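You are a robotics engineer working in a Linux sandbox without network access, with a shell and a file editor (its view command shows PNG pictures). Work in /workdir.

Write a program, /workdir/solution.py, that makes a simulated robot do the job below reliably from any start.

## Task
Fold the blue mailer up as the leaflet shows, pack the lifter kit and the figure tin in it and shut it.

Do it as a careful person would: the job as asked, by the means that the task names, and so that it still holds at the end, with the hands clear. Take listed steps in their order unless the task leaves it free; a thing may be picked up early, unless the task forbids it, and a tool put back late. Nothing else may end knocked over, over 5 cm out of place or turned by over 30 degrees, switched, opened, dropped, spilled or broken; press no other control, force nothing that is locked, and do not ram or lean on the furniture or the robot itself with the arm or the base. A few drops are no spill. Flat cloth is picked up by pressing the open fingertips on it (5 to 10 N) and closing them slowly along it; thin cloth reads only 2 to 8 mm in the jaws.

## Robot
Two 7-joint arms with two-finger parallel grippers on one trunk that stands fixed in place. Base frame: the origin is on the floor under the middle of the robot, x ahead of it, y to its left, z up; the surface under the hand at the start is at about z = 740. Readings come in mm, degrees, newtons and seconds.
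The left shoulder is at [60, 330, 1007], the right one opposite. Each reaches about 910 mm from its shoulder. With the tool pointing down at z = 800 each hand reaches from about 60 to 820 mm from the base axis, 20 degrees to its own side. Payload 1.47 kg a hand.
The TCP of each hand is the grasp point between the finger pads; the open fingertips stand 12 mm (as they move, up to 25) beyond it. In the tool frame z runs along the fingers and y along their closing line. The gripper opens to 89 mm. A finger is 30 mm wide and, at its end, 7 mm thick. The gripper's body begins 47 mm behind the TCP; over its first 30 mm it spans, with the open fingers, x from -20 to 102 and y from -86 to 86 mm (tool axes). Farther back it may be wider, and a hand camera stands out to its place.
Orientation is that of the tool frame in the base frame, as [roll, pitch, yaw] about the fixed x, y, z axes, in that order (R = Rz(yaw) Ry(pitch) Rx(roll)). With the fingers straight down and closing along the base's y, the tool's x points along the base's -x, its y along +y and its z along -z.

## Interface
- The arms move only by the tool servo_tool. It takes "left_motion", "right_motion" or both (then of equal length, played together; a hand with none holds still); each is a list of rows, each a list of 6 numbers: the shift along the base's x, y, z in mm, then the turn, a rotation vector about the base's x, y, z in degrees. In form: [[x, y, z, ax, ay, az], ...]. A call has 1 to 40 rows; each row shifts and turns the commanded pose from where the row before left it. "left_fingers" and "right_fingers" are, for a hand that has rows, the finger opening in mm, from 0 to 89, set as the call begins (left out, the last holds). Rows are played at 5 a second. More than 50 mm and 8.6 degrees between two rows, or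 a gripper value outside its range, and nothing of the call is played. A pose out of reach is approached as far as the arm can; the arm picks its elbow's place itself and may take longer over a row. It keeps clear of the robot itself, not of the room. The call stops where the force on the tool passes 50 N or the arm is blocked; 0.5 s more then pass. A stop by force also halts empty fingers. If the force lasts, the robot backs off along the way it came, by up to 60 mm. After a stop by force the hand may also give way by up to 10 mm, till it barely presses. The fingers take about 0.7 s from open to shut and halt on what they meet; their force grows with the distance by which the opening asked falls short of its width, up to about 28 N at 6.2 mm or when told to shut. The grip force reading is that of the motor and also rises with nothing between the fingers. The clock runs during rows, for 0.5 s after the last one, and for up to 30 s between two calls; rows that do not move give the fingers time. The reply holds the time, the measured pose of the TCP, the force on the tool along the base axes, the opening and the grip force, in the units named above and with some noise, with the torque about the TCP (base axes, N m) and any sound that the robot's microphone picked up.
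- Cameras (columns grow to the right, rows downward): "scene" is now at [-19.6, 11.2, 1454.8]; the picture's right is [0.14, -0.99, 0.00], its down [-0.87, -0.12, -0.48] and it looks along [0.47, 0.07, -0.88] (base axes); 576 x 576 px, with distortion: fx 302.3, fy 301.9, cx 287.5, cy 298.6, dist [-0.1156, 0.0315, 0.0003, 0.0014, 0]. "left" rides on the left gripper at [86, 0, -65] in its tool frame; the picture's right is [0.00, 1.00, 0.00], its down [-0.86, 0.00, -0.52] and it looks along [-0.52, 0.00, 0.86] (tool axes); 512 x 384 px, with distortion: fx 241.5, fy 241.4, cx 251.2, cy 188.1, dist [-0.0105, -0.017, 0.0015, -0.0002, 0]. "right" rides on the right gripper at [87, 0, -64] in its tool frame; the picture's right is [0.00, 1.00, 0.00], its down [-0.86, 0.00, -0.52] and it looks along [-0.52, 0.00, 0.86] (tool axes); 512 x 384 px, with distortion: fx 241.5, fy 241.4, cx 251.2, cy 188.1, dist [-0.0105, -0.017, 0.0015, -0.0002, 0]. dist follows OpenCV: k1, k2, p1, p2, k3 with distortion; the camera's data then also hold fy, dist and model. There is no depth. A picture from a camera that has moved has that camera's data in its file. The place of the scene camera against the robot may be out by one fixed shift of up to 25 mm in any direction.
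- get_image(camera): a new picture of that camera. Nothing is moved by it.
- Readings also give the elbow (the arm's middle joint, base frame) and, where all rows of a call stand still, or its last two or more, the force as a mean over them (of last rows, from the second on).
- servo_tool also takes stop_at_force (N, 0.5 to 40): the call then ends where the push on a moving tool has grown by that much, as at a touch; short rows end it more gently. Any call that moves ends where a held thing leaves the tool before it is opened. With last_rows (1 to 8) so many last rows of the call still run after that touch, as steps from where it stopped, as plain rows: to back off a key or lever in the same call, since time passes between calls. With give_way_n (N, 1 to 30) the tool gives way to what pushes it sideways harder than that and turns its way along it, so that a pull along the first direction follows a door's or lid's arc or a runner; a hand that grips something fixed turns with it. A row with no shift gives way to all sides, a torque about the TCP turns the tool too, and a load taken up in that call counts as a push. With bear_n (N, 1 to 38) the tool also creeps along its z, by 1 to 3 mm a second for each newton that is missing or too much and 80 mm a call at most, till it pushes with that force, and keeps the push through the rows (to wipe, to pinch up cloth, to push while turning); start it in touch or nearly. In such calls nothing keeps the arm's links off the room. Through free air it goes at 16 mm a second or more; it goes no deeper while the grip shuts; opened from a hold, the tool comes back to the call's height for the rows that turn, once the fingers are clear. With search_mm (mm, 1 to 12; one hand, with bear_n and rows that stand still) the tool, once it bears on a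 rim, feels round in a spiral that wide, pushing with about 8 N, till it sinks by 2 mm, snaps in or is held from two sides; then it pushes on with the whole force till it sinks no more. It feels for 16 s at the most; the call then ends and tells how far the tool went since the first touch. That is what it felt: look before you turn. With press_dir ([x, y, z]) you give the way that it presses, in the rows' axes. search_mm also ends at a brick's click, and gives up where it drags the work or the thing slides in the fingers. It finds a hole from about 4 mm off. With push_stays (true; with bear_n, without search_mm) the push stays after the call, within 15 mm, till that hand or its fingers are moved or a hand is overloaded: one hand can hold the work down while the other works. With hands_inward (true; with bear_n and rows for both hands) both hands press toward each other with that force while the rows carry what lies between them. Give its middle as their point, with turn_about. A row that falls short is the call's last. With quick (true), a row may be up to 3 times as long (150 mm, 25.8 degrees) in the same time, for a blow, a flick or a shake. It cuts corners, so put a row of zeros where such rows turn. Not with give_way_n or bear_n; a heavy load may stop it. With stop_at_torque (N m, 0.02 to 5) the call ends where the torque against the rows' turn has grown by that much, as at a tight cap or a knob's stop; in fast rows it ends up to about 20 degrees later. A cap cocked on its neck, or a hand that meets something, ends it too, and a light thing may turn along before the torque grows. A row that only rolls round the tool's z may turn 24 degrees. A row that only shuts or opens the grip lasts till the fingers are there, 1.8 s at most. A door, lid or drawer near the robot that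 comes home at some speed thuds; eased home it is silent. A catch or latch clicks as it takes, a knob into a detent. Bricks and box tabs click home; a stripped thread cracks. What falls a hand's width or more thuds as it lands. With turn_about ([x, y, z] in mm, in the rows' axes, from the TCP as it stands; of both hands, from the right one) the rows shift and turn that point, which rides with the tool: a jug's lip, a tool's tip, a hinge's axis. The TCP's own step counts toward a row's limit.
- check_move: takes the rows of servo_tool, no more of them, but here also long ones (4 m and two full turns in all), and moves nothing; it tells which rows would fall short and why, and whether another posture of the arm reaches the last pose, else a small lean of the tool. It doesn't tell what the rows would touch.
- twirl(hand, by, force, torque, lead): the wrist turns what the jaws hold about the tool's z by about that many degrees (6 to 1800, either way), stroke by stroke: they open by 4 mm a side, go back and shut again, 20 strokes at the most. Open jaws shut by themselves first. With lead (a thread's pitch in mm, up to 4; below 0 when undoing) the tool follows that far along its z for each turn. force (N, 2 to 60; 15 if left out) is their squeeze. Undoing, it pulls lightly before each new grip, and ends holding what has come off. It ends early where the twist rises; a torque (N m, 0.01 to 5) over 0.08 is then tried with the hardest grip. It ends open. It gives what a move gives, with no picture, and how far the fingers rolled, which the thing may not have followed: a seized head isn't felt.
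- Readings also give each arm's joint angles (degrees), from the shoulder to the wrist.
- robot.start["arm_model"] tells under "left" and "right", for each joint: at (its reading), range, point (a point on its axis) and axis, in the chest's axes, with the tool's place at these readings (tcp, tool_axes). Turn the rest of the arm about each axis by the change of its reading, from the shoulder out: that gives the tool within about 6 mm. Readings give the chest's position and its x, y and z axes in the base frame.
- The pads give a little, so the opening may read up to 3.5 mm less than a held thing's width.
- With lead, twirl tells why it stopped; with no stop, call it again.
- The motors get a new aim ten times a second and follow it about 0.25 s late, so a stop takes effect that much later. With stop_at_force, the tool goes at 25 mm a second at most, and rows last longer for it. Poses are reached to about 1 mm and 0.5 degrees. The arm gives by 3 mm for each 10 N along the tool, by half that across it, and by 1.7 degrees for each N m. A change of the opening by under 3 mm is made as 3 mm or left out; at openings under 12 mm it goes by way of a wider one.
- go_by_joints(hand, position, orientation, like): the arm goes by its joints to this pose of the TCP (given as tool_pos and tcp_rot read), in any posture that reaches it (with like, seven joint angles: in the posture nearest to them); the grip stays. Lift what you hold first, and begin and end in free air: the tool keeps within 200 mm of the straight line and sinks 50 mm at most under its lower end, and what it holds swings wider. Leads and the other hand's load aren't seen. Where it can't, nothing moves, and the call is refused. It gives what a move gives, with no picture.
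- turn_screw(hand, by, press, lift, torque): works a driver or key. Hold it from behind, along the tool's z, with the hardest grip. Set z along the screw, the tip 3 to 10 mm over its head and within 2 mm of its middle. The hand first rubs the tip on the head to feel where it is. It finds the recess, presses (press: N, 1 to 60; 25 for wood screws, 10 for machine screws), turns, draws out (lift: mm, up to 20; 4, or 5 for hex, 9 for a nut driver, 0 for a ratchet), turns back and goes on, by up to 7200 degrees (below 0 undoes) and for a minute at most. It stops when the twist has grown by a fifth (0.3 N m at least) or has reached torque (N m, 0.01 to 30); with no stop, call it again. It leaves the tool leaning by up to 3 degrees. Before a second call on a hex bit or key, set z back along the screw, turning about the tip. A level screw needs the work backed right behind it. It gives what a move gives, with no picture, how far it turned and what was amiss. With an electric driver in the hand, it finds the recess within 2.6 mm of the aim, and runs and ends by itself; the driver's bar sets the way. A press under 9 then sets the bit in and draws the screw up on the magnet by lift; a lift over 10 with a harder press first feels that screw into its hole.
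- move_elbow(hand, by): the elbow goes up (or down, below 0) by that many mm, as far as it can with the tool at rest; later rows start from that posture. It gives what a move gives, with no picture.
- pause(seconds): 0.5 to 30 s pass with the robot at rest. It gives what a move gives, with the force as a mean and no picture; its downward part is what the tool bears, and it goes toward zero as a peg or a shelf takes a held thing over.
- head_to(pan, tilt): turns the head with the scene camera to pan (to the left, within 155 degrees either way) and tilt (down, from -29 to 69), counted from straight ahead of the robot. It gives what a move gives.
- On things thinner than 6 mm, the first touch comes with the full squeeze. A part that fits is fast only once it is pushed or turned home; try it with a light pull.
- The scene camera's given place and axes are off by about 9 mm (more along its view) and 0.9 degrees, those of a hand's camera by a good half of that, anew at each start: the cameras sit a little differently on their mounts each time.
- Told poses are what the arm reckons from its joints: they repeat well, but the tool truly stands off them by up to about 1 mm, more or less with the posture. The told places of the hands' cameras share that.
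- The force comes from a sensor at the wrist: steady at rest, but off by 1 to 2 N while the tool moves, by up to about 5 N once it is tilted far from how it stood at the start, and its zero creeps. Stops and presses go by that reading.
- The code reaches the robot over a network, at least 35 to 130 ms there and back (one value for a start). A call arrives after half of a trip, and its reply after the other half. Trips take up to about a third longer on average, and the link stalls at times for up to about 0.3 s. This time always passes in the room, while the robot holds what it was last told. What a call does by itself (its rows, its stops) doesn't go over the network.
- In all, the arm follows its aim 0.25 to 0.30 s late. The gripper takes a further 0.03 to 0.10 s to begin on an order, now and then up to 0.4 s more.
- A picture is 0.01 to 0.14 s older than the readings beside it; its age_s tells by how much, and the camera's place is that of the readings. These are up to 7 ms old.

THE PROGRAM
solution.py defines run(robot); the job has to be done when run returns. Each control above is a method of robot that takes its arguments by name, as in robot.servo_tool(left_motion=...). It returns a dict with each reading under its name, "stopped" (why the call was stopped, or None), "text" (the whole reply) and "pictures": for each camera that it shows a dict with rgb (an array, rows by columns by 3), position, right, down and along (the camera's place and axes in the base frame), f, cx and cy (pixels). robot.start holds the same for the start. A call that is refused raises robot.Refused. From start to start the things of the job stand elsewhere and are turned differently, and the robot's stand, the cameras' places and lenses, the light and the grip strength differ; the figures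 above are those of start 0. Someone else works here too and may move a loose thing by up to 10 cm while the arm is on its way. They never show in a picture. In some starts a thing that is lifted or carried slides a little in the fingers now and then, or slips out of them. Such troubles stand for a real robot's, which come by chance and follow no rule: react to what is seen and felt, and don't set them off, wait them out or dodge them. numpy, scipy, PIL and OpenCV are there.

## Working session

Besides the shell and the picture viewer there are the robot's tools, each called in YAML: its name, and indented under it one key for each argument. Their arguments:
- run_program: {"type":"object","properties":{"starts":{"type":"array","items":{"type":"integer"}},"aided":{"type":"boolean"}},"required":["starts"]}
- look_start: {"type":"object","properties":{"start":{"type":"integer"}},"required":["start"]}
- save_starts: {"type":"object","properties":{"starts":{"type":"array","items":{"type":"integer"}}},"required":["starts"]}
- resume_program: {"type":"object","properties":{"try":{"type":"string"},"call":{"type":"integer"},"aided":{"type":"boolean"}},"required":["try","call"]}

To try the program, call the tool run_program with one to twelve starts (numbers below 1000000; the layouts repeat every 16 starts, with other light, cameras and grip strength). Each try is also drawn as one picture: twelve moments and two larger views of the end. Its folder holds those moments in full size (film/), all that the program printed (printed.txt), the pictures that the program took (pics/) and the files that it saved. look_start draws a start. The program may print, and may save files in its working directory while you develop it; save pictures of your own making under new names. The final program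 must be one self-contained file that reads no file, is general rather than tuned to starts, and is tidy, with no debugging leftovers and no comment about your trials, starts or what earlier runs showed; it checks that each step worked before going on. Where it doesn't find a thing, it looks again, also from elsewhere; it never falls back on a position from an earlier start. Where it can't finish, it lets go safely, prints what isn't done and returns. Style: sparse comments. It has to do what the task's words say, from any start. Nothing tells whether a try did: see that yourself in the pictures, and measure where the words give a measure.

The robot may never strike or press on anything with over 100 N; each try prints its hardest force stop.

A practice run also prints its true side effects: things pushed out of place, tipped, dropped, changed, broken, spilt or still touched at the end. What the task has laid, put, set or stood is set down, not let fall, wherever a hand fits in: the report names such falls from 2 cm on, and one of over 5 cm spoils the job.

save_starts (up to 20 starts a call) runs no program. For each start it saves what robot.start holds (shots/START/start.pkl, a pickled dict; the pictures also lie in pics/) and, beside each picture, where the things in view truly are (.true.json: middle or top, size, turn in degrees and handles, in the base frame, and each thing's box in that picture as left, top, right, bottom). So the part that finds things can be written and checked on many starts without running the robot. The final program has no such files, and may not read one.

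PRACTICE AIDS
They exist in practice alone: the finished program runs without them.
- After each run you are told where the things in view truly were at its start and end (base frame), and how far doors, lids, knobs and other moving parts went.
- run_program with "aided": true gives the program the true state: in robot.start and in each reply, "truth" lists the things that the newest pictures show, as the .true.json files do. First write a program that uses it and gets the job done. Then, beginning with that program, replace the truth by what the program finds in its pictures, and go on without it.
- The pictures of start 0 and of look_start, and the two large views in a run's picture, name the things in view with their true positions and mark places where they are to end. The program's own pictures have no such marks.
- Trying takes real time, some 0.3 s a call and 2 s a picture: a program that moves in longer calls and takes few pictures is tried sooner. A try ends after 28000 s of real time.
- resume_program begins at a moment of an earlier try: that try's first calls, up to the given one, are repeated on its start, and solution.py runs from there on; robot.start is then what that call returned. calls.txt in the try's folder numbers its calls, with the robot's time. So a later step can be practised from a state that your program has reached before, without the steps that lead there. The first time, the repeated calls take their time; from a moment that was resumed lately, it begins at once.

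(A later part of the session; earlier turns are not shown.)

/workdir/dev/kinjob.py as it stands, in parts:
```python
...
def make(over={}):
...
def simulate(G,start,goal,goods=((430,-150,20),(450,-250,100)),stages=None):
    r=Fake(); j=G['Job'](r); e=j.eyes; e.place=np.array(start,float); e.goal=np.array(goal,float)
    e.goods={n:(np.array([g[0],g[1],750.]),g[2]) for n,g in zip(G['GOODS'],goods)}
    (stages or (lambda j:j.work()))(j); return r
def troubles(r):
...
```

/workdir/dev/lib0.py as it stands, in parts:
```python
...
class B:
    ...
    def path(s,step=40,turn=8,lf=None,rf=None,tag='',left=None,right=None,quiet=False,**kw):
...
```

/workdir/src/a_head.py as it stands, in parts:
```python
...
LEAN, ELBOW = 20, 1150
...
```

```bash
cd /workdir; cat src/a_head.py src/c_arms.py
```

```text
"""Folds the blue mailer, packs the lifter kit and the figure tin in it and shuts it.

Poses are (position, rotation) pairs in the mailer's frame: the origin lies on the table under
the middle of its floor, u runs toward the lid, v to the left, z up. A side is +1 (left) or -1.
"""
import cv2
import numpy as np
from scipy.spatial.transform import Rotation

U, V, Z = np.eye(3)
LEFT, RIGHT = 1, -1
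HAND = {LEFT: "left", RIGHT: "right"}
TABLE = 740.0
LEAN, ELBOW = 20, 1150
POSTURE = [-110, 48, 120, 135, 0, 60, -90]

# The mailer, mm: half the floor, then wall, lid and tuck flap from crease to crease.
DEPTH, WIDTH, WALL, LID, TUCK = 51.5, 88.2, 63.2, 99.6, 56.2
SKIN = 1.5
RIM = SKIN + WALL


class Failed(Exception):
    pass


def sin(deg):
    return np.sin(np.radians(deg))


def cos(deg):
    return np.cos(np.radians(deg))


def vec(*parts):
    return np.array(parts, float)


def turn(axis, deg):
    return Rotation.from_rotvec(np.radians(deg) * np.asarray(axis, float)).as_matrix()


def sweep(start, end, step):
    return np.linspace(start, end, max(1, int(np.ceil(abs(end - start) / step))) + 1)[1:]


def swing(pose, pivot, axis, deg):
    rotation = turn(axis, deg)
    return pivot + rotation @ (pose[0] - pivot), rotation @ pose[1]


def shifted(pose, *by):
    return pose[0] + vec(*by), pose[1]


def backed(pose, by):
    return pose[0] - by * pose[1][:, 2], pose[1]


def pointing(camera, side=0, back=0):
    """Fingers down, the camera toward `camera`, the wrist leant toward +v (side) and +u (back)."""
    x = camera / np.linalg.norm(camera)
    return turn(U, -side) @ turn(V, back) @ np.c_[x, np.cross(x, Z), -Z]


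def tip(point, rotation, opening=0, finger=0, across=0, beyond=0):
    """The pose that puts the end of one finger (+1, -1), or the middle of both, at a point."""
    length = np.sqrt(55 ** 2 - (opening / 2 - 9) ** 2) - 29.9
    return vec(*point) - rotation @ vec(across, finger * opening / 2, length - beyond), rotation


class Arms:
    """Plays paths of poses given in the mailer's frame."""

    def __init__(self, robot):
        self.robot = robot
        self.reply = robot.start
        self.origin, self.axes = vec(0, 0, TABLE), np.eye(3)
        self.aim = {side: self.measured(side) for side in HAND}
        self.clicked = self.short = False

    def measured(self, side):
        angles = self.reply[HAND[side] + "_tcp_rot"]
        return (vec(*self.reply[HAND[side] + "_tool_pos"]),
                Rotation.from_euler("xyz", angles, degrees=True).as_matrix())

    def local(self, pose):
        return self.axes.T @ (pose[0] - self.origin), self.axes.T @ pose[1]

    def pose(self, side):
        return self.local(self.aim[side])

    def position(self, side):
        return self.local(self.measured(side))[0]

    def force(self, side):
        return self.axes.T @ self.reply[HAND[side] + "_ft_force"]

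    def opening(self, side):
        return self.reply[HAND[side] + "_gripper_width"]

    def holds_card(self, side):
        return 1.5 < self.opening(side) < 5.5

    def rows(self, paths, step):
        rows = {side: [] for side in paths}
        for k in range(max(map(len, paths.values()))):
            legs = {}
            for side, path in paths.items():
                position, rotation = path[min(k, len(path) - 1)]
                old, new = self.aim[side], (self.origin + self.axes @ position, self.axes @ rotation)
                legs[side] = np.r_[new[0] - old[0], Rotation.from_matrix(new[1] @ old[1].T).as_rotvec(degrees=True)]
                self.aim[side] = new
            size = max(max(np.linalg.norm(leg[:3]) / step, np.linalg.norm(leg[3:]) / 8) for leg in legs.values())
            count = max(1, int(np.ceil(size - 1e-6)))
            for side, leg in legs.items():
                rows[side] += [(leg / count).tolist()] * count
        return rows

    def play(self, paths, fingers=None, step=40, **options):
        """Returns whether the paths were played to their end."""
        rows = self.rows(paths, step)
        options.update({HAND[side] + "_fingers": float(width) for side, width in (fingers or {}).items()})
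        for first in range(0, max(map(len, rows.values())), 40):
            motion = {HAND[side] + "_motion": part[first:first + 40] for side, part in rows.items()}
            self.reply = self.robot.servo_tool(**motion, **options)
            self.clicked |= "click" in str(self.reply.get("heard"))
            self.short = "out of reach" in self.reply["text"]
            if self.reply["stopped"] or self.short or "bear_n" in options:
                self.aim.update({side: self.measured(side) for side in paths})
                return not (self.reply["stopped"] or self.short)
        return True

    def move(self, side, path, fingers=None, **options):
        return self.play({side: path}, None if fingers is None else {side: fingers}, **options)

    def nudge(self, side, *by, **options):
        return self.move(side, [shifted(self.pose(side), *by)], **options)

    def travel(self, paths, fingers=None):
        """A move that ends in free air, where the measured pose is the commanded one."""
        done = self.play(paths, fingers)
        self.aim.update({side: self.measured(side) for side in paths})
        return done

    def fly(self, side, path, fingers=None):
        return self.travel({side: path}, None if fingers is None else {side: fingers})

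    def stretch(self, side, pose):
        """The distance from the shoulder to the wrist."""
        wrist = self.origin + self.axes @ backed(pose, 247)[0]
        return np.linalg.norm(wrist - vec(60, 330 * side, 1007))

    def elbow_out(self, side):
        joints = self.reply[HAND[side] + "_joint angles"]
        return joints[1] > 10 and joints[2] > 20

    def level_elbow(self, side):
        hand = HAND[side]
        by = ELBOW - self.reply[hand + "_elbow"][2]
        if abs(by) > 25:
            self.reply = self.robot.move_elbow(hand=hand, by=float(by))
            self.aim[side] = self.measured(side)

    def set_posture(self, side):
        """Puts the elbow outward, in the one posture from which the hand reaches across the robot."""
        hand = HAND[side]
        self.reply = self.robot.go_by_joints(hand=hand, position=self.reply[hand + "_tool_pos"],
                                             orientation=self.reply[hand + "_tcp_rot"], like=POSTURE)
        self.aim[side] = self.measured(side)

    def grip(self, side, width):
        self.move(side, [self.pose(side)] * 4, width)
        return self.opening(side)

    def touch(self, side, depth, force=2):
        """Goes down slowly; returns whether it met something."""
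        return not self.nudge(side, 0, 0, -depth, step=1.5, stop_at_force=force)

    def bear(self, side, force):
        self.nudge(side, 0, 0, 0, bear_n=force, push_stays=True, press_dir=[0, 0, -1])

    def wait(self, seconds):
        self.reply = self.robot.pause(seconds=seconds)
```

```bash
cd /workdir; cat src/d_steps.py
```

```text
def park_pose(side):
    """In the base frame, clear of the scene camera's view."""
    return vec(400, 390 * side, TABLE + 320), pointing(-side * V - U / 2, 15 * side)


def rest_pose(side):
    return vec(-20, 200 * side, 260), pointing(-side * V, 55 * side)


def ready_pose(side):
    return vec(-24, 230 * side, 190), pointing(-U, 45 * side)


def front_grip(angle, sink=0):
    """Holds the front wall, folded to an angle."""
    pivot = vec(-DEPTH, 0, SKIN - sink)
    return swing((pivot + vec(0, -30 - LEAN / 3, 59.4), pointing(V, -LEAN)), pivot, V, angle - 90)


def wall_grip(side, front=90, v=40, lean=45):
    """Holds the upright front wall from one side, out of the other hand's way."""
    pose = vec(-DEPTH, v * side, 60), pointing(-side * V, lean * side)
    return swing(pose, vec(-DEPTH, 0, SKIN), V, front - 90)


def tuck_grip(side, back=90, lid=0, tuck=0):
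    pose = vec(DEPTH, 35 * side, 216), pointing(-side * V, 30 * side)
    pose = swing(pose, vec(DEPTH, 0, RIM + LID), V, -tuck)
    pose = swing(pose, vec(DEPTH, 0, RIM), V, -lid)
    return swing(pose, vec(DEPTH, 0, SKIN), V, 90 - back)


def flap_push(side, root, toward, angle, radius, gap=0):
    """A shut finger against a flap that swings on an upright crease, from sideways to `toward` u."""
    along = vec(toward * sin(angle), side * cos(angle), 0)
    normal = vec(-toward * cos(angle), side * sin(angle), 0)
    offset = SKIN + 15 * abs(normal[0]) + 4.6 * abs(normal[1]) + gap
    return tip(root + radius * along + offset * normal, pointing(-U, 45 * side))


def lid_point(lid, back_from_tuck, gap=0):
    """A point on the lid's outer face."""
    along, normal = vec(-sin(lid), 0, cos(lid)), vec(cos(lid), 0, sin(lid))
    return vec(DEPTH, -15, RIM) + (LID - back_from_tuck) * along + (SKIN + gap) * normal


def lid_push(lid, back_from_tuck, opening, tilt=0, gap=0):
    """The rear finger of the open jaws on the lid."""
    rotation = turn(V, -tilt) @ pointing(V)
    return tip(lid_point(lid, back_from_tuck, gap), rotation, opening, np.sign(rotation[0, 1]))


def lid_wedge(lid, tuck):
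    """One fingertip on the lid and one on the tuck flap: the pose and the opening."""
    along, normal = vec(-sin(lid + tuck), 0, cos(lid + tuck)), vec(cos(lid + tuck), 0, sin(lid + tuck))
    span = lid_point(lid, 38) - (lid_point(lid, 0, -SKIN) + 30 * along + SKIN * normal)
    opening = np.linalg.norm(span)
    return lid_push(lid, 38, opening, np.degrees(np.arctan2(span[2], span[0]))), opening


def tries(trouble, count=3):
    """Counts attempts; the caller leaves the loop once one has worked."""
    yield from range(count)
    raise Failed(trouble)


class Job:
    def __init__(self, robot):
        self.arms = Arms(robot)
        self.eyes = Eyes(robot)
        self.angles = self.eyes.angles

    def look(self, *hinges):
        self.eyes.track(hinges)
        self.arms.origin, self.arms.axes = self.eyes.frame()

    def rest(self, ways):
        """Takes hands by the given ways to where their cameras see the mailer."""
        arms = self.arms
        arms.travel({side: way + [rest_pose(side)] for side, way in ways.items()})
        arms.travel({side: [rest_pose(side)] * 2 for side in ways}, dict.fromkeys(ways, 89))
        for side in ways:
            if not arms.elbow_out(side):
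                arms.fly(side, [shifted(rest_pose(side), 0, 0, 90)])
                arms.set_posture(side)
                arms.fly(side, [rest_pose(side)])
            arms.level_elbow(side)

    def pin(self, side, point, rotation, force):
        arms = self.arms
        arms.fly(side, [tip(point + 30 * Z, rotation), tip(point + 11 * Z, rotation)], 0)
        if not arms.touch(side, 16):
            raise Failed("the card is not under the finger")
        arms.bear(side, force)

    def pinch(self, side, where, opening, *hinges):
        arms = self.arms
        for _ in tries("the card is not in the jaws"):
            pose = where()
            arms.fly(side, [shifted(backed(pose, 70), 0, 0, 20), backed(pose, 55)], opening)
            arms.move(side, [pose])
            arms.grip(side, 0)
            if arms.holds_card(side):
                return
            self.let_go(side, opening)
            self.look(*hinges)

    def let_go(self, side, opening):
        self.arms.grip(side, opening)
        away = backed(self.arms.pose(side), 70)
        self.rest({side: [away, (vec(away[0][0], 170 * side, 270), away[1])]})

    def survey(self):
        arms = self.arms
        arms.travel({side: [arms.local(park_pose(side))] for side in HAND}, {LEFT: 89, RIGHT: 89})
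        for side in HAND:
            arms.set_posture(side)
            arms.level_elbow(side)
        self.eyes.find_blank()
        for side in HAND:
            middle = self.eyes.frame()[0]
            for camera, sideways, back in ((-U - side * V / 3, 10, 0), (U - side * V / 2, 10, -15), (-side * V, 31, 0)):
                rotation = pointing(camera, side * sideways, back)
                position = middle + vec(20, 0, 0) - rotation @ (vec(86, 0, -65) + 300 * vec(-0.52, 0, 0.86))
                stretch = (position - 247 * rotation[:, 2] - vec(60, 330 * side, 0)) * vec(1, 1, 0)
                position -= stretch * max(0, 1 - 540 / np.linalg.norm(stretch))
                arms.fly(side, [arms.local((position, rotation))])
                self.eyes.collect(HAND[side])
            arms.fly(side, [arms.local(park_pose(side))])
        self.eyes.calibrate()
        arms.origin, arms.axes = self.eyes.frame()
        self.rest({LEFT: [], RIGHT: []})
        self.look()

    def lift_front_edge(self, v):
        """Raises the floor about the back crease with one fingertip, then grips the front wall."""
        arms, reach, start = self.arms, 2 * DEPTH + WALL, self.angles["floor"]

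        def under(angle, push, beyond, opening=85):
            lean = np.interp(angle, [35, 70], [0, LEAN])
            rotation = turn(V, np.interp(angle, [35, 80], [-3, -10])) @ pointing(V, -lean)
            point = DEPTH - reach * cos(angle) + push, v, SKIN + reach * sin(angle)
            return tip(point, rotation, opening, -1, beyond=beyond)

        flat = start < 2.5
        start = 0 if flat else start
        above = under(start, -6, -3 if flat else 6)
        arms.fly(RIGHT, [shifted(above, 0, 0, 30), above], 85)
        if flat:
            arms.touch(RIGHT, 7, 1.5)
            arms.nudge(RIGHT, 0, 0, -1)
        slack = arms.force(RIGHT)[0]
        arms.nudge(RIGHT, 7, 0, 0, step=2)
        for _ in range(5):
            if slack - arms.force(RIGHT)[0] > 3.5:
                break
            arms.nudge(RIGHT, 1.5, 0, 0)
        push, _, height = arms.pose(RIGHT)[0] - under(start, 0, 0)[0]

        def lifting(angle):
            return under(angle, np.interp(angle, [0, 20, 40, 80], [push, push + 2, push + 2, 3]),
                         np.interp(angle, [35, 80], [-height, 24]))

        arms.move(RIGHT, [lifting(start + a) for a in np.r_[0.3, 0.7, 1.2, 2:13]], step=8)
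        if slack - arms.force(RIGHT)[0] < 1.5:
            return False
        arms.move(RIGHT, [lifting(a) for a in np.r_[sweep(start + 12, 40, 1.5), sweep(40, 80, 3)]], step=12)
        arms.move(RIGHT, [under(80, 3, 24, 50)] * 3, 50)
        arms.move(RIGHT, [self.floor_grip(80)] * 4, 0, step=8)
        return arms.holds_card(RIGHT)

    @staticmethod
    def floor_grip(floor):
        pose = front_grip(np.interp(floor, [45, 80], [90, 80]))
        return shifted(pose, 2 * DEPTH * (1 - cos(floor)), 0, 2 * DEPTH * sin(floor))

    def fold_front_wall(self):
        arms, leaning = self.arms, pointing(U, 40, 15)
        arms.travel({LEFT: [(vec(60, 110, 170), pointing(-V)), (vec(85, 30, 100), leaning)],
                     RIGHT: [(vec(-90, -90, 170), pointing(V)), (vec(-80, -30, 120), pointing(V))]}, {LEFT: 0})
        self.look()
        self.pin(LEFT, vec(92, -20, 0), leaning, 20)
        for attempt in tries("the front edge does not come up", 4):
            if self.lift_front_edge(-30 - 4 * attempt):
                break
            arms.fly(RIGHT, [shifted(arms.pose(RIGHT), -10, 0, 30), (vec(-90, -30, 170), pointing(V))], 85)
            self.look("floor")
        arms.wait(2)
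        arms.move(RIGHT, [self.floor_grip(a) for a in sweep(80, 45, 4)])
        self.rest({LEFT: [shifted(arms.pose(LEFT), 0, 20, 40), (vec(70, 200, 160), leaning),
                          (vec(70, 230, 240), pointing(U - V, 40))]})
        arms.move(RIGHT, [self.floor_grip(a) for a in sweep(45, 0, 5)])
        self.angles.update(floor=0, front=90, back=33)
        self.look("back")
        self.slide_to(self.eyes.clear_place())
        for attempt in tries("the front wall does not stay up"):
            if attempt:
                self.pinch(RIGHT, lambda: front_grip(self.angles["front"]), 40, "front")
            over = 147 + 2 * attempt
            arms.move(RIGHT, [front_grip(a, np.interp(a, [138, 147], [0, 4]))
                              for a in np.r_[sweep(90, 138, 4), sweep(138, over, 2)]])
            arms.wait(4 + 3 * attempt)
            arms.move(RIGHT, [front_grip(a) for a in sweep(over, 87, 6)])
            self.let_go(RIGHT, 40)
            self.angles.update(front=86, back=30)
            self.look("front", "back")
            if self.angles["front"] > 80:
                break

    def slide_to(self, goal):
        """Slides the mailer over the table by its front wall."""
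        arms, held, start = self.arms, self.arms.pose(RIGHT), self.eyes.place
        aside = start + np.r_[arms.axes[:2, 1] * 20, 0]
        path = []
        for place in [aside] + [aside + (goal - aside) * k for k in sweep(0, 1, 0.1)]:
            axes = turn(Z, place[2])
            path.append(arms.local((vec(*place[:2], arms.origin[2]) + axes @ held[0], axes @ held[1])))
        arms.move(RIGHT, path, step=15)
        self.eyes.place = goal
        self.look("back")

    def fold_back_wall(self):
        arms, leaning = self.arms, pointing(-U, -40)

        def behind(angle, radius=200):
            point = (DEPTH + radius * cos(angle) + SKIN * sin(angle), -20,
                     SKIN + radius * sin(angle) - SKIN * cos(angle))
            return tip(point, pointing(-U, 0, np.interp(radius, [60, 200], [15, 0])), across=15)

        inward = [behind(a, r) for a, r in zip(np.linspace(132, 140, 8), np.linspace(200, 55, 8))]
        for attempt in tries("the back wall does not stay up"):
            now = self.angles["back"] + 0.7 * self.angles["lid"]
            end, start = DEPTH + (WALL + LID + TUCK) * cos(now) + 12, max(now - 15, 10)
            arms.travel({RIGHT: [(vec(-10, -170, 110), leaning)],
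                         LEFT: [(vec(150, 150, 260), pointing(-U - V)), tip((end, -20, 230), pointing(-U), across=15)]},
                        {LEFT: 0, RIGHT: 0})
            self.pin(RIGHT, vec(0, -138, 0), leaning, 18)
            arms.move(LEFT, [tip((end, -20, 205 * sin(start)), pointing(-U), across=15)]
                      + [behind(a, np.interp(a, [15, 40], [205, 200])) for a in sweep(start, 132, 4)]
                      + inward + [behind(a, 55) for a in sweep(140, 149 + 2 * attempt, 3)])
            arms.wait(4 + 3 * attempt)
            arms.move(LEFT, inward[::-1] + [behind(a) for a in sweep(132, 75, 8)])
            self.rest({LEFT: [(vec(140, 60, 290), pointing(-U)), (vec(100, 220, 290), pointing(-U - V))],
                       RIGHT: [shifted(arms.pose(RIGHT), 0, -10, 40), ready_pose(RIGHT)]})
            self.angles["back"] = 81
            self.look("front", "back")
            if self.angles["back"] > 74:
                break

    def fold_flap(self, side, root, toward, radii, over):
        def pushing(angle, gap=0):
            radius = np.interp(angle, [0, 60, 90, 137], radii)
            return flap_push(side, root, toward, angle, radius, gap)

        arms, start = self.arms, pushing(0, 14)
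        arms.fly(side, [ready_pose(side), shifted(start, 0, 70 * side, 50), shifted(start, 0, 40 * side, 0)], 0)
        arms.move(side, [start])
        arms.move(side, [pushing(a) for a in np.r_[0, sweep(0, over, 6)]], step=8)
        arms.wait(3)
        arms.fly(side, [pushing(a) for a in sweep(over, 84, 12)]
                 + [shifted(pushing(84), 0, 60 * side, 35), ready_pose(side)])

    def fold_ears(self, side):
        self.pinch(-side, lambda: wall_grip(-side, self.angles["front"]), 55, "front")
        self.arms.move(-side, [wall_grip(-side)], step=4)
        self.angles["front"] = 90
        self.look("back")
        ears = [("ear", side, 1), ("ear", side, -1)]
        for attempt in tries(f"the {HAND[side]} ears do not stay in"):
            for ear, over in zip(ears, (163, 154)):
                if self.angles[ear] < 78:
                    root = vec(ear[2] * DEPTH, side * 85, 15)
                    self.fold_flap(side, root, -ear[2], [36, 28, 32, 43], over + 4 * attempt)
                    self.angles[ear] = 85
            self.rest({side: []})
            self.look("back", *ears)
            if all(self.angles[ear] >= 78 for ear in ears):
                break
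        self.let_go(-side, 50)
        self.look("front", "back")

    def hold_tuck(self, side):
        def now(share=1):
            back, lid, tuck = (self.angles[name] for name in ("back", "lid", "tuck"))
            return tuck_grip(side, 90 + share * (back - 90), share * lid, share * tuck)

        self.pinch(side, now, 70, "back")
        self.arms.move(side, [now(share) for share in sweep(1, 0, 0.2)])
        self.angles.update(back=89, lid=0, tuck=0)
        self.look()

    def roll_side(self, side, first):
        """Raises a side wall and rolls its inner wall over the ears; the other hand holds the tuck flap."""
        arms, leaning, upright = self.arms, pointing(-U, 45 * side), pointing(-U)

        def at(v, z, rotation, opening=0, finger=0):
            return tip((-24, side * v, z), rotation, opening, finger)

        def raising(angle, opening=0):
            return at(WIDTH + 113 * cos(angle) + 5 * sin(angle),
                      SKIN + 113 * sin(angle) - 5 * cos(angle) * min(1, angle / 45), leaning, opening, -side)

        def rolling(angle):
            radius, gap = np.interp(angle, [90, 180], [50, 42]), np.interp(angle, [90, 180], [SKIN, 3])
            rotation = pointing(-U, side * np.interp(angle, [90, 170], [45, 0]))
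            return at(WIDTH + radius * cos(angle) + gap * sin(angle),
                      RIM + radius * sin(angle) - gap * cos(angle), rotation, 50, -side)

        held, steep = arms.pose(-side), pointing(-U, 30 * side)
        pivot, roll = (220, 4.5) if first else (WIDTH, 6.5)
        arms.fly(side, [ready_pose(side), at(236, 60, steep)], 0)
        arms.play({side: [at(236, 12, steep)], -side: [swing(held, vec(0, -side * pivot, 0), U, side * roll)]}, step=15)
        arms.move(side, [at(218, 9, pointing(-U, 42 * side)), at(200, 8, leaning)], step=15)
        arms.move(-side, [shifted(held, 0, 0, -2)], step=5)
        arms.move(side, [raising(a) for a in sweep(4, 75, 4)])
        arms.move(side, [raising(75, w) for w in (17, 34, 50)] + [raising(a, 50) for a in sweep(75, 84, 3)], 50)
        arms.move(side, [rolling(a) for a in sweep(80, 180, 4)])
        arms.clicked = False
        arms.move(side, [at(v, z, upright, 50) for v, z in ((71, 40), (75, 30), (85, 20), (85, 10))], step=4)
        for attempt in tries(f"the {HAND[side]} wall does not click home"):
            if attempt:
                arms.move(side, [at(85, 80, upright, 50)] * 3 + [at(85, 10, upright, 50)], 50, step=10)
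            for v, width in ((83, 28), (83, 16), (85, 0)):
                arms.move(side, [at(v, 10, upright, 50)] * 4, width)
            thickness = arms.opening(side)
            arms.grip(side, 40)
            arms.fly(side, [at(85, 80, upright, 40)])
            arms.grip(side, 0)
            arms.move(side, [shifted(at(85, 71, upright), 8 * attempt, 0, 0)])
            arms.nudge(side, 0, 0, -11 - attempt, step=1.5)
            arms.fly(side, [at(85, 85, upright)])
            if arms.clicked and 7.5 < thickness < 12:
                break
        self.rest({side: [at(85, 110, upright), (vec(-24, 230 * side, 200), upright)]})
        arms.move(-side, [held])
        self.angles.update({("outer", side): 90, ("top", side): 90, ("inner", side): 90, "front": 89,
                            ("ear", side, 1): 90, ("ear", side, -1): 90})
        self.look(("outer", side))
        if self.angles["outer", side] < 80:
            raise Failed(f"the {HAND[side]} wall has not stayed up")

    def fold_wing(self, side):
        wing = "wing", side
        for attempt in tries(f"the {HAND[side]} wing does not stay in"):
            self.fold_flap(side, vec(DEPTH, side * 77, 122), -1, [42, 32, 36, 43], 159 + 4 * attempt)
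            self.rest({side: []})
            self.angles[wing] = 89
            self.look(wing)
            if self.angles[wing] > 83:
                break

    def lay_lid_back(self):
        """Bends the tuck flap in and the lid back, so that a hand fits into the box."""
        arms = self.arms
        self.pinch(LEFT, lambda: wall_grip(LEFT, 90, 25, 15), 30)
        for attempt in tries("the lid does not stay back"):
            if attempt:
                self.pinch(RIGHT, lambda: tuck_grip(RIGHT, 90, self.angles["lid"], self.angles["tuck"]), 50, "lid", "tuck")
                steps = [(self.angles["lid"], self.angles["tuck"]), (-85, 85)]
            else:
                steps = [(0, 0), (-85, 85)]
            arms.move(RIGHT, [tuck_grip(RIGHT, 90, *step) for step in
                              np.r_[np.linspace(*steps, 23), np.linspace((-85, 85), (-103, 135), 14)]])
            arms.wait(4 + 3 * attempt)
            arms.move(RIGHT, [tuck_grip(RIGHT, 90, *step) for step in np.linspace((-103, 135), (-47, 72), 14)])
            self.let_go(RIGHT, 50)
            self.angles.update(lid=-49, tuck=73)
            self.look("lid", "tuck")
            if self.angles["lid"] < -38 and self.angles["tuck"] > 60:
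                break
        self.let_go(LEFT, 25)
        self.look()

    def pick(self, name):
        """Returns whether the thing is in the right hand."""
        arms, (_, width, height) = self.arms, GOODS[name]
        for hover in (170, 60, None):
            spot, heading = self.eyes.find_good(name)
            heading = (heading + 45) % 180 - 45
            rotation = arms.axes.T @ pointing(vec(cos(heading), sin(heading), 0))
            middle = arms.local((spot, rotation))[0]
            if hover:
                arms.fly(RIGHT, [tip(middle + hover * Z, rotation)], width + 24)
        grasp = tip(middle + (height - 10) * Z, rotation, width)
        arms.move(RIGHT, [shifted(grasp, 0, 0, 30)])
        if arms.move(RIGHT, [grasp], step=5, stop_at_force=6) and abs(arms.grip(RIGHT, width - 5) - width) < 3.5:
            return True
        arms.grip(RIGHT, width + 24)
        return False

    def put_in(self, name, floor):
        arms, (_, width, height) = self.arms, GOODS[name]
        square, lift = pointing(V), height - 10
        (u, v, _), rotation = arms.pose(RIGHT)
        way = [((u, v, 36), rotation), ((-30, min(v, -185), 36), square), ((-30, -175, 36), square),
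               ((-30, -160, 76), square), ((-30, -10, 76), square), ((0, 0, 72), square), ((0, 0, floor + 14), square)]
        if not arms.move(RIGHT, [tip(point + lift * Z, turned, width) for point, turned in way], step=20):
            return
        arms.move(RIGHT, [tip((0, 0, max(18, floor + lift - 2)), square, width)], step=2, stop_at_force=3)
        arms.grip(RIGHT, width + 5)
        arms.move(RIGHT, [tip((0, 0, 80), square, width)], step=20)
        arms.fly(RIGHT, [tip((-30, -10, 110), square)])

    def pack(self, name, floor):
        arms = self.arms
        for _ in tries(f"the {name} is not in the box", 5):
            if self.pick(name):
                self.put_in(name, floor)
            (u, v, _), rotation = arms.pose(RIGHT)
            self.rest({RIGHT: [(vec(u, v, 200), rotation)]})
            self.look()
            u, v, z = arms.local((self.eyes.find_good(name)[0], np.eye(3)))[0]
            if abs(u) < 20 and abs(v) < 30 and z < floor + 10:
                break

    def hold_corner(self):
        """Presses on the left wall, with its outer edge nested between the fingertips."""
        arms, rotation = self.arms, pointing(-U, 60)

        def at(v, z):
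            return tip((0, v, z), rotation, 10, np.sign(rotation[2, 1]))

        arms.fly(LEFT, [ready_pose(LEFT), at(150, 110), at(100, RIM + 4)], 10)
        arms.move(LEFT, [at(82.7, RIM + 4)], step=4)
        if not arms.touch(LEFT, 7):
            raise Failed("the left wall is not under the finger")
        arms.bear(LEFT, 15)
        arms.wait(1)

    def bring_lid_over(self):
        def behind(lid, gap=0):
            point = lid_point(lid, 15) if lid > 0 else lid_point(lid, 0, -SKIN) + vec(2 + gap, 0, -15)
            return tip(point, pointing(-U, -25), across=15)

        arms = self.arms
        for _ in tries("the lid does not come over"):
            lid = min(self.angles["lid"], 0)
            start = behind(lid, 14)
            arms.fly(RIGHT, [(vec(40, -150, 260), pointing(V - U)), (vec(*start[0][:2], 250), start[1]), start], 0)
            arms.move(RIGHT, [behind(a) for a in sweep(lid - 3, 76, 4)])
            arms.wait(3)
            self.rest({RIGHT: [behind(a) for a in sweep(76, 15, 8)] + [shifted(behind(15), 0, 0, 70)]})
            self.angles["lid"] = 31
            self.look("lid", "tuck")
            if self.angles["lid"] > 18:
                break

    def tuck_in(self):
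        """Bends the tuck flap under between two fingertips and presses the lid down; returns its height."""
        arms, lid = self.arms, min(self.angles["lid"], 40)
        start = lid_push(lid, 22, 80, gap=9)
        arms.fly(RIGHT, [shifted(start, 0, -60, 80), shifted(start, 0, 0, 50), start], 80)
        arms.move(RIGHT, [lid_push(lid + (48 - lid) * k, 22 + 16 * k, 80, -14 * k) for k in sweep(0, 1, 0.15)])
        for tuck in (68, 85, 102, 118):
            pose, opening = lid_wedge(48, tuck)
            arms.move(RIGHT, [pose] * 2, opening)
        arms.move(RIGHT, [lid_wedge(a, 118)[0] for a in sweep(48, 68, 2)])
        pose, opening = lid_wedge(69, 100)
        arms.move(RIGHT, [pose] * 2, opening)
        arms.move(RIGHT, [lid_push(71, 38, 60)] * 2, 60)
        down = arms.move(RIGHT, [lid_push(a, 38, 60, -5) for a in sweep(71, 90, 2)], stop_at_force=10)
        arms.nudge(RIGHT, 0, 0, 28)
        if down or arms.position(RIGHT)[2] < 125:
            arms.fly(RIGHT, [tip((-38, 0, RIM + 22), pointing(V))] * 3 + [tip((-38, 0, RIM + 12), pointing(V))], 0)
            arms.touch(RIGHT, 16, 6)
            arms.wait(2)
        return arms.position(RIGHT)[2] - 24.5

    def shut(self):
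        arms = self.arms
        self.hold_corner()
        self.look("lid", "tuck")
        self.bring_lid_over()
        for _ in tries("the lid is not shut"):
            height = self.tuck_in()
            self.rest({RIGHT: [shifted(arms.pose(RIGHT), 0, 0, 60), (vec(-30, -150, 220), pointing(V))]})
            self.angles.update(lid=91, tuck=89)
            self.look("lid")
            if height < RIM + 2 and self.angles["lid"] > 86:
                break
            self.look("lid", "tuck")
        self.rest({LEFT: [shifted(arms.pose(LEFT), 0, 15, 20), ready_pose(LEFT)]})

    def work(self):
        self.survey()
        self.fold_front_wall()
        self.fold_back_wall()
        self.fold_ears(RIGHT)
        self.fold_ears(LEFT)
        self.hold_tuck(RIGHT)
        self.roll_side(LEFT, True)
        self.let_go(RIGHT, 70)
        self.look("back")
        self.hold_tuck(LEFT)
        self.roll_side(RIGHT, False)
        self.fold_wing(RIGHT)
        self.let_go(LEFT, 70)
        self.look()
        self.hold_tuck(RIGHT)
        self.fold_wing(LEFT)
        self.lay_lid_back()
        self.pack("lifter kit", 3)
        self.pack("figure tin", 22)
        self.shut()


def run(robot):
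    try:
        Job(robot).work()
    except Failed as trouble:
        print("Not done:", trouble)
```

```bash
cd /workdir; cat src/b_truth.py src/z_dev.py; cat dev/fake.py dev/kinjob.py
```

```text
GOODS = {"lifter kit": (100, 52, 19), "figure tin": (70, 44, 17)}
class Eyes:
    def __init__(s, robot):
        s.robot=robot; s.angles={'front':0,'back':0,'lid':0,'tuck':0}; s.rise=0; s.T={}; s.place=np.zeros(3); s.flat=True
    def shot(s,cam):
        o=s.robot.get_image(camera=cam)
        for t in o['truth']: s.T[t['name'].replace('blue mailer ','')]=t
        return o
    def frame(s): return vec(*s.place[:2],TABLE),turn(Z,s.place[2])
    def truth(s):
        m=s.T['blue mailer']; yaw=m['yaw']+90; p=vec(*m['centre'])
        if s.rise:
            p=p-turn(Z,yaw)@vec(DEPTH*(1-cos(m['tilt'])),0,0)
        s.place=vec(p[0],p[1],yaw)
    def find_blank(s): s.shot('scene'); s.truth(); s.board=s.T.get('swap goods board'); s.start=s.place.copy()
    def collect(s,cam): s.shot(cam)
    def calibrate(s): pass
    def track(s,hinges):
        for c in ('left','right','scene'): s.shot(c)
        s.truth()
        for h in hinges:
            if h!='rise': s.angles[h]=s.T[truth_name(h)]['now']
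    def clear_place(s):
        L=[(329,153),(334,108),(335,181),(330,93),(303,73),(508,207),(370,131),(316,176),(369,71),(391,98),(357,179),(442,231),(353,183),(523,218),(342,149),(332,109)]
        G=[(330,250,-8),(335,110,-6),(360,260,-4),(335,110,-6),(330,110,-4),(420,150,-6),(350,170,-6),(340,160,-6),(380,110,-6),(385,110,-6),(370,220,-6),(370,230,-8),(330,230,-8),(430,170,-8),(370,170,-6),(345,110,-6)]
        return G[np.argmin(np.linalg.norm(np.array(L)-s.start[:2],axis=1))]
    def find_good(s,name,near=False):
        s.shot('right'); s.shot('scene'); t=s.T[name]
        return vec(*t['centre'][:2],t['centre'][2]-t['size'][2]/2+0.4),t['yaw']


# ---- development shim ----
import sys, pickle, time
np.set_printoptions(precision=1, suppress=True, linewidth=200)
def truth_name(h):
    if isinstance(h,str): return {'front':'front wall','back':'back wall','lid':'lid','tuck':'tuck flap'}[h]
    s=HAND[h[1]]
    if h[0]=='ear': return f"{s} {'back' if h[2]>0 else 'front'} ear"
    return s+' '+{'outer':'outer wall','top':'wall top','inner':'inner wall','wing':'lid wing'}[h[0]]
def short(k): return ''.join(w[0] for w in k.split()[:-1])+k.split()[-1][:3]
class Spy:
    def __init__(s,robot):
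        s.r=robot; s.start=robot.start; s.Refused=robot.Refused; s.n=0; s.rec=[]; s.log=[]; s.job=None; s.T={}; s.stamp={}
    def where(s):
        f=sys._getframe(2); w=[]
        while f:
            if f.f_locals.get('self').__class__.__name__=='Job': w.append(f'{f.f_code.co_name}:{f.f_lineno}')
            f=f.f_back
        return '<'.join(w[:2])
    def __getattr__(s,name):
        def call(**kw):
            o=getattr(s.r,name)(**kw); s.n+=1; w=s.where()
            if name=='get_image':
                T={t['name'].replace('blue mailer ',''):t for t in o.get('truth') or []}; s.T.update(T); s.stamp.update({k:s.n for k in T})
                s.rec.append(dict(n=s.n,cam=kw['camera'],where=w,truth=T,angles=dict(s.job.angles),place=np.array(s.job.eyes.place),reply={k:v for k,v in o.items() if k.startswith(('left_','right_'))}))
            elif name=='go_by_joints': print(s.n,w,o['text'][:200],o[kw['hand']+'_joint angles'])
            elif name=='servo_tool':
                s.log.append(dict(n=s.n,where=w,kw=kw,o={k:v for k,v in o.items() if k not in('pictures','truth')}))
                a=s.job.arms; t=''
                for side,h in HAND.items():
                    if h+'_motion' in kw:
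                        p=a.axes.T@(np.array(o[h+'_tool_pos'])-a.origin)
                        t+=f" {h[0]}{p} e{p-a.pose(side)[0]} F{a.axes.T@o[h+'_ft_force']} w{o[h+'_gripper_width']} j{np.round(o[h+'_joint angles']).astype(int)}"
                x=[l for l in o['text'].split('\n') if 'out of reach' in l or 'heard' in l]
                st=o['stopped'] and ('touch' if 'stop_at_force' in kw and 'limit' not in o['stopped'] and 'left the' not in o['stopped'] else '!!'+o['stopped'][:110])
                print(s.n,w,t,st or '',*['!!'+l[:200] if 'reach' in l else l for l in x])
            return o
        return call
_look=Job.look
def look(self,*h,**k):
    r=_look(self,*h,**k); s=self.arms.robot
    new={k:t for k,t in s.T.items() if s.stamp[k]>s.n-3}; m=new.get('blue mailer')
    err=m and np.r_[self.eyes.place[:2]-m['centre'][:2],self.eyes.place[2]-m['yaw']-90]
    print(s.n,'LOOK',sys._getframe(1).f_code.co_name,self.eyes.place,'err',err,'|',' '.join(f"{short(truth_name(k))}={self.angles[k]:.0f}" for k in h if k!='rise'),'| true',' '.join(f"{short(k)}={t['now']:.0f}" for k,t in sorted(new.items()) if 'now' in t and abs(t['now'])>1.5 and (abs(t['now']-90)>4.5 or any(truth_name(x)==k for x in h if x!='rise'))),m and m['tilt'] and f"tilt={m['tilt']}" or '')
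    return r
Job.look=look
_init=Job.__init__
def init(self,robot): robot.job=self; _init(self,robot)
Job.__init__=init
_run=run
def run(robot):
    s=Spy(robot)
    try: _run(s)
    finally: pickle.dump(s.rec,open('rec.pkl','wb')); pickle.dump(s.log,open('log.pkl','wb')); print('.'*1500)
"""Kinematic stand-in for the robot."""
import sys, pickle, numpy as np, math
from scipy.spatial.transform import Rotation as Rot
np.set_printoptions(precision=0,suppress=True,linewidth=220)
S=pickle.load(open('/workdir/shots/0/start.pkl','rb')); M=S['arm_model']
LO,HI=np.array(M['left']['range']).T
class Chain:
    def __init__(s,h):
        m=M[h]; s.a=np.array(m['axis']); s.a/=np.linalg.norm(s.a,axis=1)[:,None]; s.p=np.array(m['point'])+[0,0,1007]; s.at=np.array(m['at'])
        s.K=np.array([np.cross(np.eye(3),a) for a in s.a]); s.K2=s.K@s.K; s.tcp=np.array(m['tcp'])+[0,0,1007]; s.R=np.array(m['tool_axes']).T
        s.d=np.diff(np.vstack([s.p,s.tcp]),axis=0)
    def fk(s,q):
        t=np.radians(q-s.at); Rs=np.eye(3)+np.sin(t)[:,None,None]*s.K+(1-np.cos(t))[:,None,None]*s.K2
        for i in range(1,7): Rs[i]=Rs[i-1]@Rs[i]
        P=np.vstack([s.p[0],s.p[0]+np.cumsum((Rs@s.d[:,:,None])[...,0],0)]); A=(Rs@s.a[:,:,None])[...,0]
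        return P,A,Rs[6]@s.R
    def jac(s,q,p,R):
        P,A,b=s.fk(q); D=R@b.T; d=P[7]-P[:7]
        e=np.r_[p-P[7],150*(D[2,1]-D[1,2]),150*(D[0,2]-D[2,0]),150*(D[1,0]-D[0,1])]
        J=np.array([A[:,1]*d[:,2]-A[:,2]*d[:,1],A[:,2]*d[:,0]-A[:,0]*d[:,2],A[:,0]*d[:,1]-A[:,1]*d[:,0],*(300*A.T)])*(math.pi/180)
        return e,J
    def ik(s,q,p,R,n=12,tol=0.5):
        q=np.array(q,float)
        for _ in range(n):
            e,J=s.jac(q,p,R); err=np.linalg.norm(e)
            if err<tol: break
            for _ in range(3):
                d=J.T@np.linalg.solve(J@J.T+0.02*np.eye(6),e); bad=((q<=LO+1e-6)&(d<0))|((q>=HI-1e-6)&(d>0))
                if not bad.any(): break
                J=J*~bad
            q=np.clip(q+d*min(1,15/max(1e-9,np.abs(d).max())),LO,HI)
        return q,err
    def null(s,q):
        P,A,R=s.fk(q); return np.linalg.svd(s.jac(q,P[7],R)[1])[2][-1],P,R
C={h:Chain(h) for h in('left','right')}
def swivel(h,P):
    Sh,E,W=P[0],P[3],P[5]; a=(W-Sh)/np.linalg.norm(W-Sh); up=np.array([0,0,1])-a*a[2]; up/=np.linalg.norm(up); e=E-Sh; out=np.cross(up,a)*(1 if h=='left' else -1)
    return math.degrees(math.atan2(e@out,e@up))
def cloud(P,R):
    t=np.linspace(0,1,6)[:,None]; fl=P[7]-150*R[:,2]
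    return np.vstack([P[0]+t*[0,0,-260],P[0]+t*(P[3]-P[0]),P[3]+t*(P[5]-P[3]),P[6]+t*(fl-P[6])])
class Fake:
    class Refused(Exception): pass
    def __init__(s,q0=None):
        s.q={h:np.array(S[h+'_joint angles']) for h in C}; s.w={h:89 for h in C}; s.cmd={}
        for h in C: P,A,R=C[h].fk(s.q[h]); s.cmd[h]=(P[7],R)
        s.log=[]; s.start=s.reply(); s.rows=0
    def reply(s,stopped=None,text=''):
        o=dict(stopped=stopped,text=text,heard='click')
        for h in C:
            P,A,R=C[h].fk(s.q[h])
            o.update({h+'_tool_pos':P[7],h+'_tcp_rot':Rot.from_matrix(R).as_euler('xyz',degrees=True),h+'_ft_force':np.zeros(3),h+'_gripper_width':s.w[h],h+'_joint angles':s.q[h].copy(),h+'_elbow':P[3]})
        return o
    def where(s):
        f=sys._getframe(2); w=[]
        while f:
            if f.f_locals.get('self').__class__.__name__=='Job': w.append(f'{f.f_code.co_name}:{f.f_lineno}')
            f=f.f_back
        return '<'.join(w[:2])
    def servo_tool(s,**kw):
        w=s.where(); hs=[h for h in C if h+'_motion' in kw]; n=len(kw[hs[0]+'_motion']); s.rows+=n
        for h in hs:
            if h+'_fingers' in kw: s.w[h]=kw[h+'_fingers']
        for k in range(n):
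            errs={}
            for h in hs:
                r=np.array(kw[h+'_motion'][k]); assert np.linalg.norm(r[:3])<=50 and np.linalg.norm(r[3:])<=8.6
                m=2 if np.linalg.norm(r)>15 else 1; D=Rot.from_rotvec(np.radians(r[3:])/m).as_matrix(); q0=s.q[h]
                for _ in range(m):
                    s.cmd[h]=(s.cmd[h][0]+r[:3]/m,D@s.cmd[h][1]); s.q[h],errs[h]=C[h].ik(s.q[h],*s.cmd[h])
                errs[h]=(errs[h],np.abs(s.q[h]-q0).max())
            F={h:C[h].fk(s.q[h]) for h in C}; a,b=(cloud(F[h][0],F[h][2]) for h in C)
            gap=np.sqrt(((a[:,None]-b[None])**2).sum(-1).min())
            for h in hs: s.log.append((w,h,errs[h][0],s.q[h].copy(),swivel(h,F[h][0]),gap,errs[h][1],F[h][0][3]))
        for h in hs:
            if errs[h][0]>3:
                P,A,R=F[h]; s.cmd[h]=(P[7],R); return s.reply(text='out of reach')
        return s.reply()
    def pause(s,seconds): return s.reply()
    def move_elbow(s,hand,by):
        c=C[hand]; q=s.q[hand]; z0=c.fk(q)[0][3][2]
        for _ in range(120):
            nv,P,R=c.null(q); need=z0+by-P[3][2]; g=c.fk(q+nv)[0][3][2]-P[3][2]
            if abs(need)<3: break
            x,err=c.ik(q+nv*np.clip(need/g,-3,3),*s.cmd[hand])
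            if err>1: break
            q=x
        s.q[hand]=q; return s.reply()
    def go_by_joints(s,hand,position,orientation,like):
        c=C[hand]; p=np.array(position); R=Rot.from_euler('xyz',orientation,degrees=True).as_matrix(); q,err=c.ik(like,p,R,60)
        for _ in range(30):
            nv=c.null(q)[0]; q,err=c.ik(q+nv*np.clip(nv@(like-q),-5,5),p,R)
        s.q[hand]=q; s.cmd[hand]=(p,R); return s.reply()
import sys; sys.path.insert(0,'/workdir/dev')
from fake import *
def make(over={}):
    G={}
    src=''.join(open(f'/workdir/src/{n}.py').read()+'\n' for n in('a_head',))+'\n'*(0)
    exec(src,G); exec(open('/workdir/src/c_arms.py').read(),G); exec(compile(open('/workdir/src/d_steps.py').read(),'d','exec'),G); G.update(over)
    G['GOODS']={"lifter kit": (100, 52, 19), "figure tin": (70, 44, 17)}
    class Eyes:
        def __init__(s,r):
            s.angles={k:0 for k in ['floor','front','back','lid','tuck']+[('ear',a,b) for a in(1,-1) for b in(1,-1)]}; s.n=0
        def frame(s): return np.array([*s.place[:2],740.]),G['turn'](G['Z'],s.place[2])
        def find_blank(s): pass
        def collect(s,c): pass
        def calibrate(s): pass
        def track(s,h):
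            if 'back' in h and 75<s.angles['back']<85: s.angles['back']=77
        def clear_place(s): return s.goal
        def find_good(s,name): return s.goods[name]
    G['Eyes']=Eyes; G['tries']=lambda *a:[0]
    A=G['Arms']; A.holds_card=lambda s,side:True
    def touch(s,side,depth,force=2): s.nudge(side,0,0,-depth/2); return True
    A.touch=touch; g=A.grip
    A.grip=lambda s,side,w:g(s,side,w)+4
    c=[0]
    def force(s,side):
        f=sys._getframe(1); return np.array([0 if 'slack' not in f.f_locals else -5,0,0])
    A.force=force
    return G
def simulate(G,start,goal,goods=((430,-150,20),(450,-250,100)),stages=None):
    r=Fake(); j=G['Job'](r); e=j.eyes; e.place=np.array(start,float); e.goal=np.array(goal,float)
    e.goods={n:(np.array([g[0],g[1],750.]),g[2]) for n,g in zip(G['GOODS'],goods)}
    (stages or (lambda j:j.work()))(j); return r
def troubles(r):
    out={}
    for w,h,err,q,sw,gap,jump,el in r.log:
        t=[]
        if err>3: t.append('SHORT')
        if q[3]<38: t.append('stretch')
        if sw<8 and 'survey' not in w: t.append('swivel')
        if gap<165: t.append('gap')
        if jump>32: t.append('jump')
        t+= [f'j{i+1}' for i in range(7) if min(q[i]-LO[i],HI[i]-q[i])<1]
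        if t: out.setdefault(h[0]+' '+w,set()).update(t)
    return out
if __name__=='__main__':
    import time; G=make()
    for p in eval(sys.argv[1]):
        t=time.time(); r=simulate(G,p,p); print(p,r.rows,round(time.time()-t,1))
        for k,v in troubles(r).items(): print('   ',k,*sorted(v))
```

```bash
cd /workdir; cat > dev/k1.py <<'E'
import sys; sys.path.insert(0,'/workdir/dev')
from kinjob import *
for E in (1150,1100,1050):
    G=make(dict(ELBOW=E))
    for p in [(385,110,-6),(330,250,8),(430,170,-6)]:
        r=simulate(G,p,p); print('ELBOW',E,p)
        T=troubles(r)
        agg={}
        for k,v in T.items():
            key=k[0]+' '+k[2:].split('<')[0].split(':')[0]+'<'+(k.split('<')[1].split(':')[0] if '<' in k else '')
            agg.setdefault(key,set()).update(v)
        print('   ','; '.join(f"{k} {','.join(sorted(v))}" for k,v in agg.items()))
        print('    min elbow z',min(l[7][2] for l in r.log if 'survey' not in l[0]).round(), 'min swivel',round(min(l[4] for l in r.log if 'survey' not in l[0])))
E
python3 dev/k1.py
```

```text
ELBOW 1150 (385, 110, -6)
    r fold_front_wall<work swivel; l fold_front_wall<work swivel; l pin<fold_front_wall gap,swivel; r lift_front_edge<fold_front_wall gap,swivel; l rest<fold_front_wall swivel; r slide_to<fold_front_wall swivel; r let_go<fold_front_wall swivel; r rest<let_go jump,swivel; r lay_lid_back<work swivel; r let_go<lay_lid_back swivel; r pick<pack swivel; r put_in<pack swivel; r rest<pack swivel; r tuck_in<shut swivel; r rest<shut swivel
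    min elbow z 945.0 min swivel -33
ELBOW 1150 (330, 250, 8)
    l fold_front_wall<work swivel; l pin<fold_front_wall swivel; r lift_front_edge<fold_front_wall gap; l rest<fold_front_wall swivel; l fold_flap<fold_ears j7; l roll_side<work j7; l pinch<lay_lid_back j4; r lay_lid_back<work swivel; l let_go<lay_lid_back j4; r pick<pack swivel; r put_in<pack swivel; r rest<pack swivel
    min elbow z 871.0 min swivel -31
ELBOW 1150 (430, 170, -6)
    r lay_lid_back<work swivel; r pick<pack swivel; r put_in<pack swivel; r rest<pack swivel
    min elbow z 948.0 min swivel -30
ELBOW 1100 (385, 110, -6)
    r fold_front_wall<work swivel; r lift_front_edge<fold_front_wall swivel; r slide_to<fold_front_wall swivel; r let_go<fold_front_wall swivel; r rest<let_go jump,swivel; r lay_lid_back<work swivel; r pick<pack swivel; r put_in<pack swivel; r rest<pack swivel
    min elbow z 884.0 min swivel -26
ELBOW 1100 (330, 250, 8)
    l fold_front_wall<work swivel; l rest<fold_front_wall swivel; l fold_flap<fold_ears j2; l pinch<lay_lid_back j4; l let_go<lay_lid_back j4
    min elbow z 854.0 min swivel -17
ELBOW 1100 (430, 170, -6)
    
    min elbow z 871.0 min swivel 18
ELBOW 1050 (385, 110, -6)
    l fold_flap<fold_ears j2; l hold_corner<shut j2; l rest<shut j2
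    min elbow z 857.0 min swivel 13
ELBOW 1050 (330, 250, 8)
    l rest<survey j2; l fold_flap<fold_ears j2; l roll_side<work j2; l hold_corner<shut j2; l rest<shut j2
    min elbow z 853.0 min swivel 30
ELBOW 1050 (430, 170, -6)
    l hold_corner<shut j2
    min elbow z 865.0 min swivel 34
```

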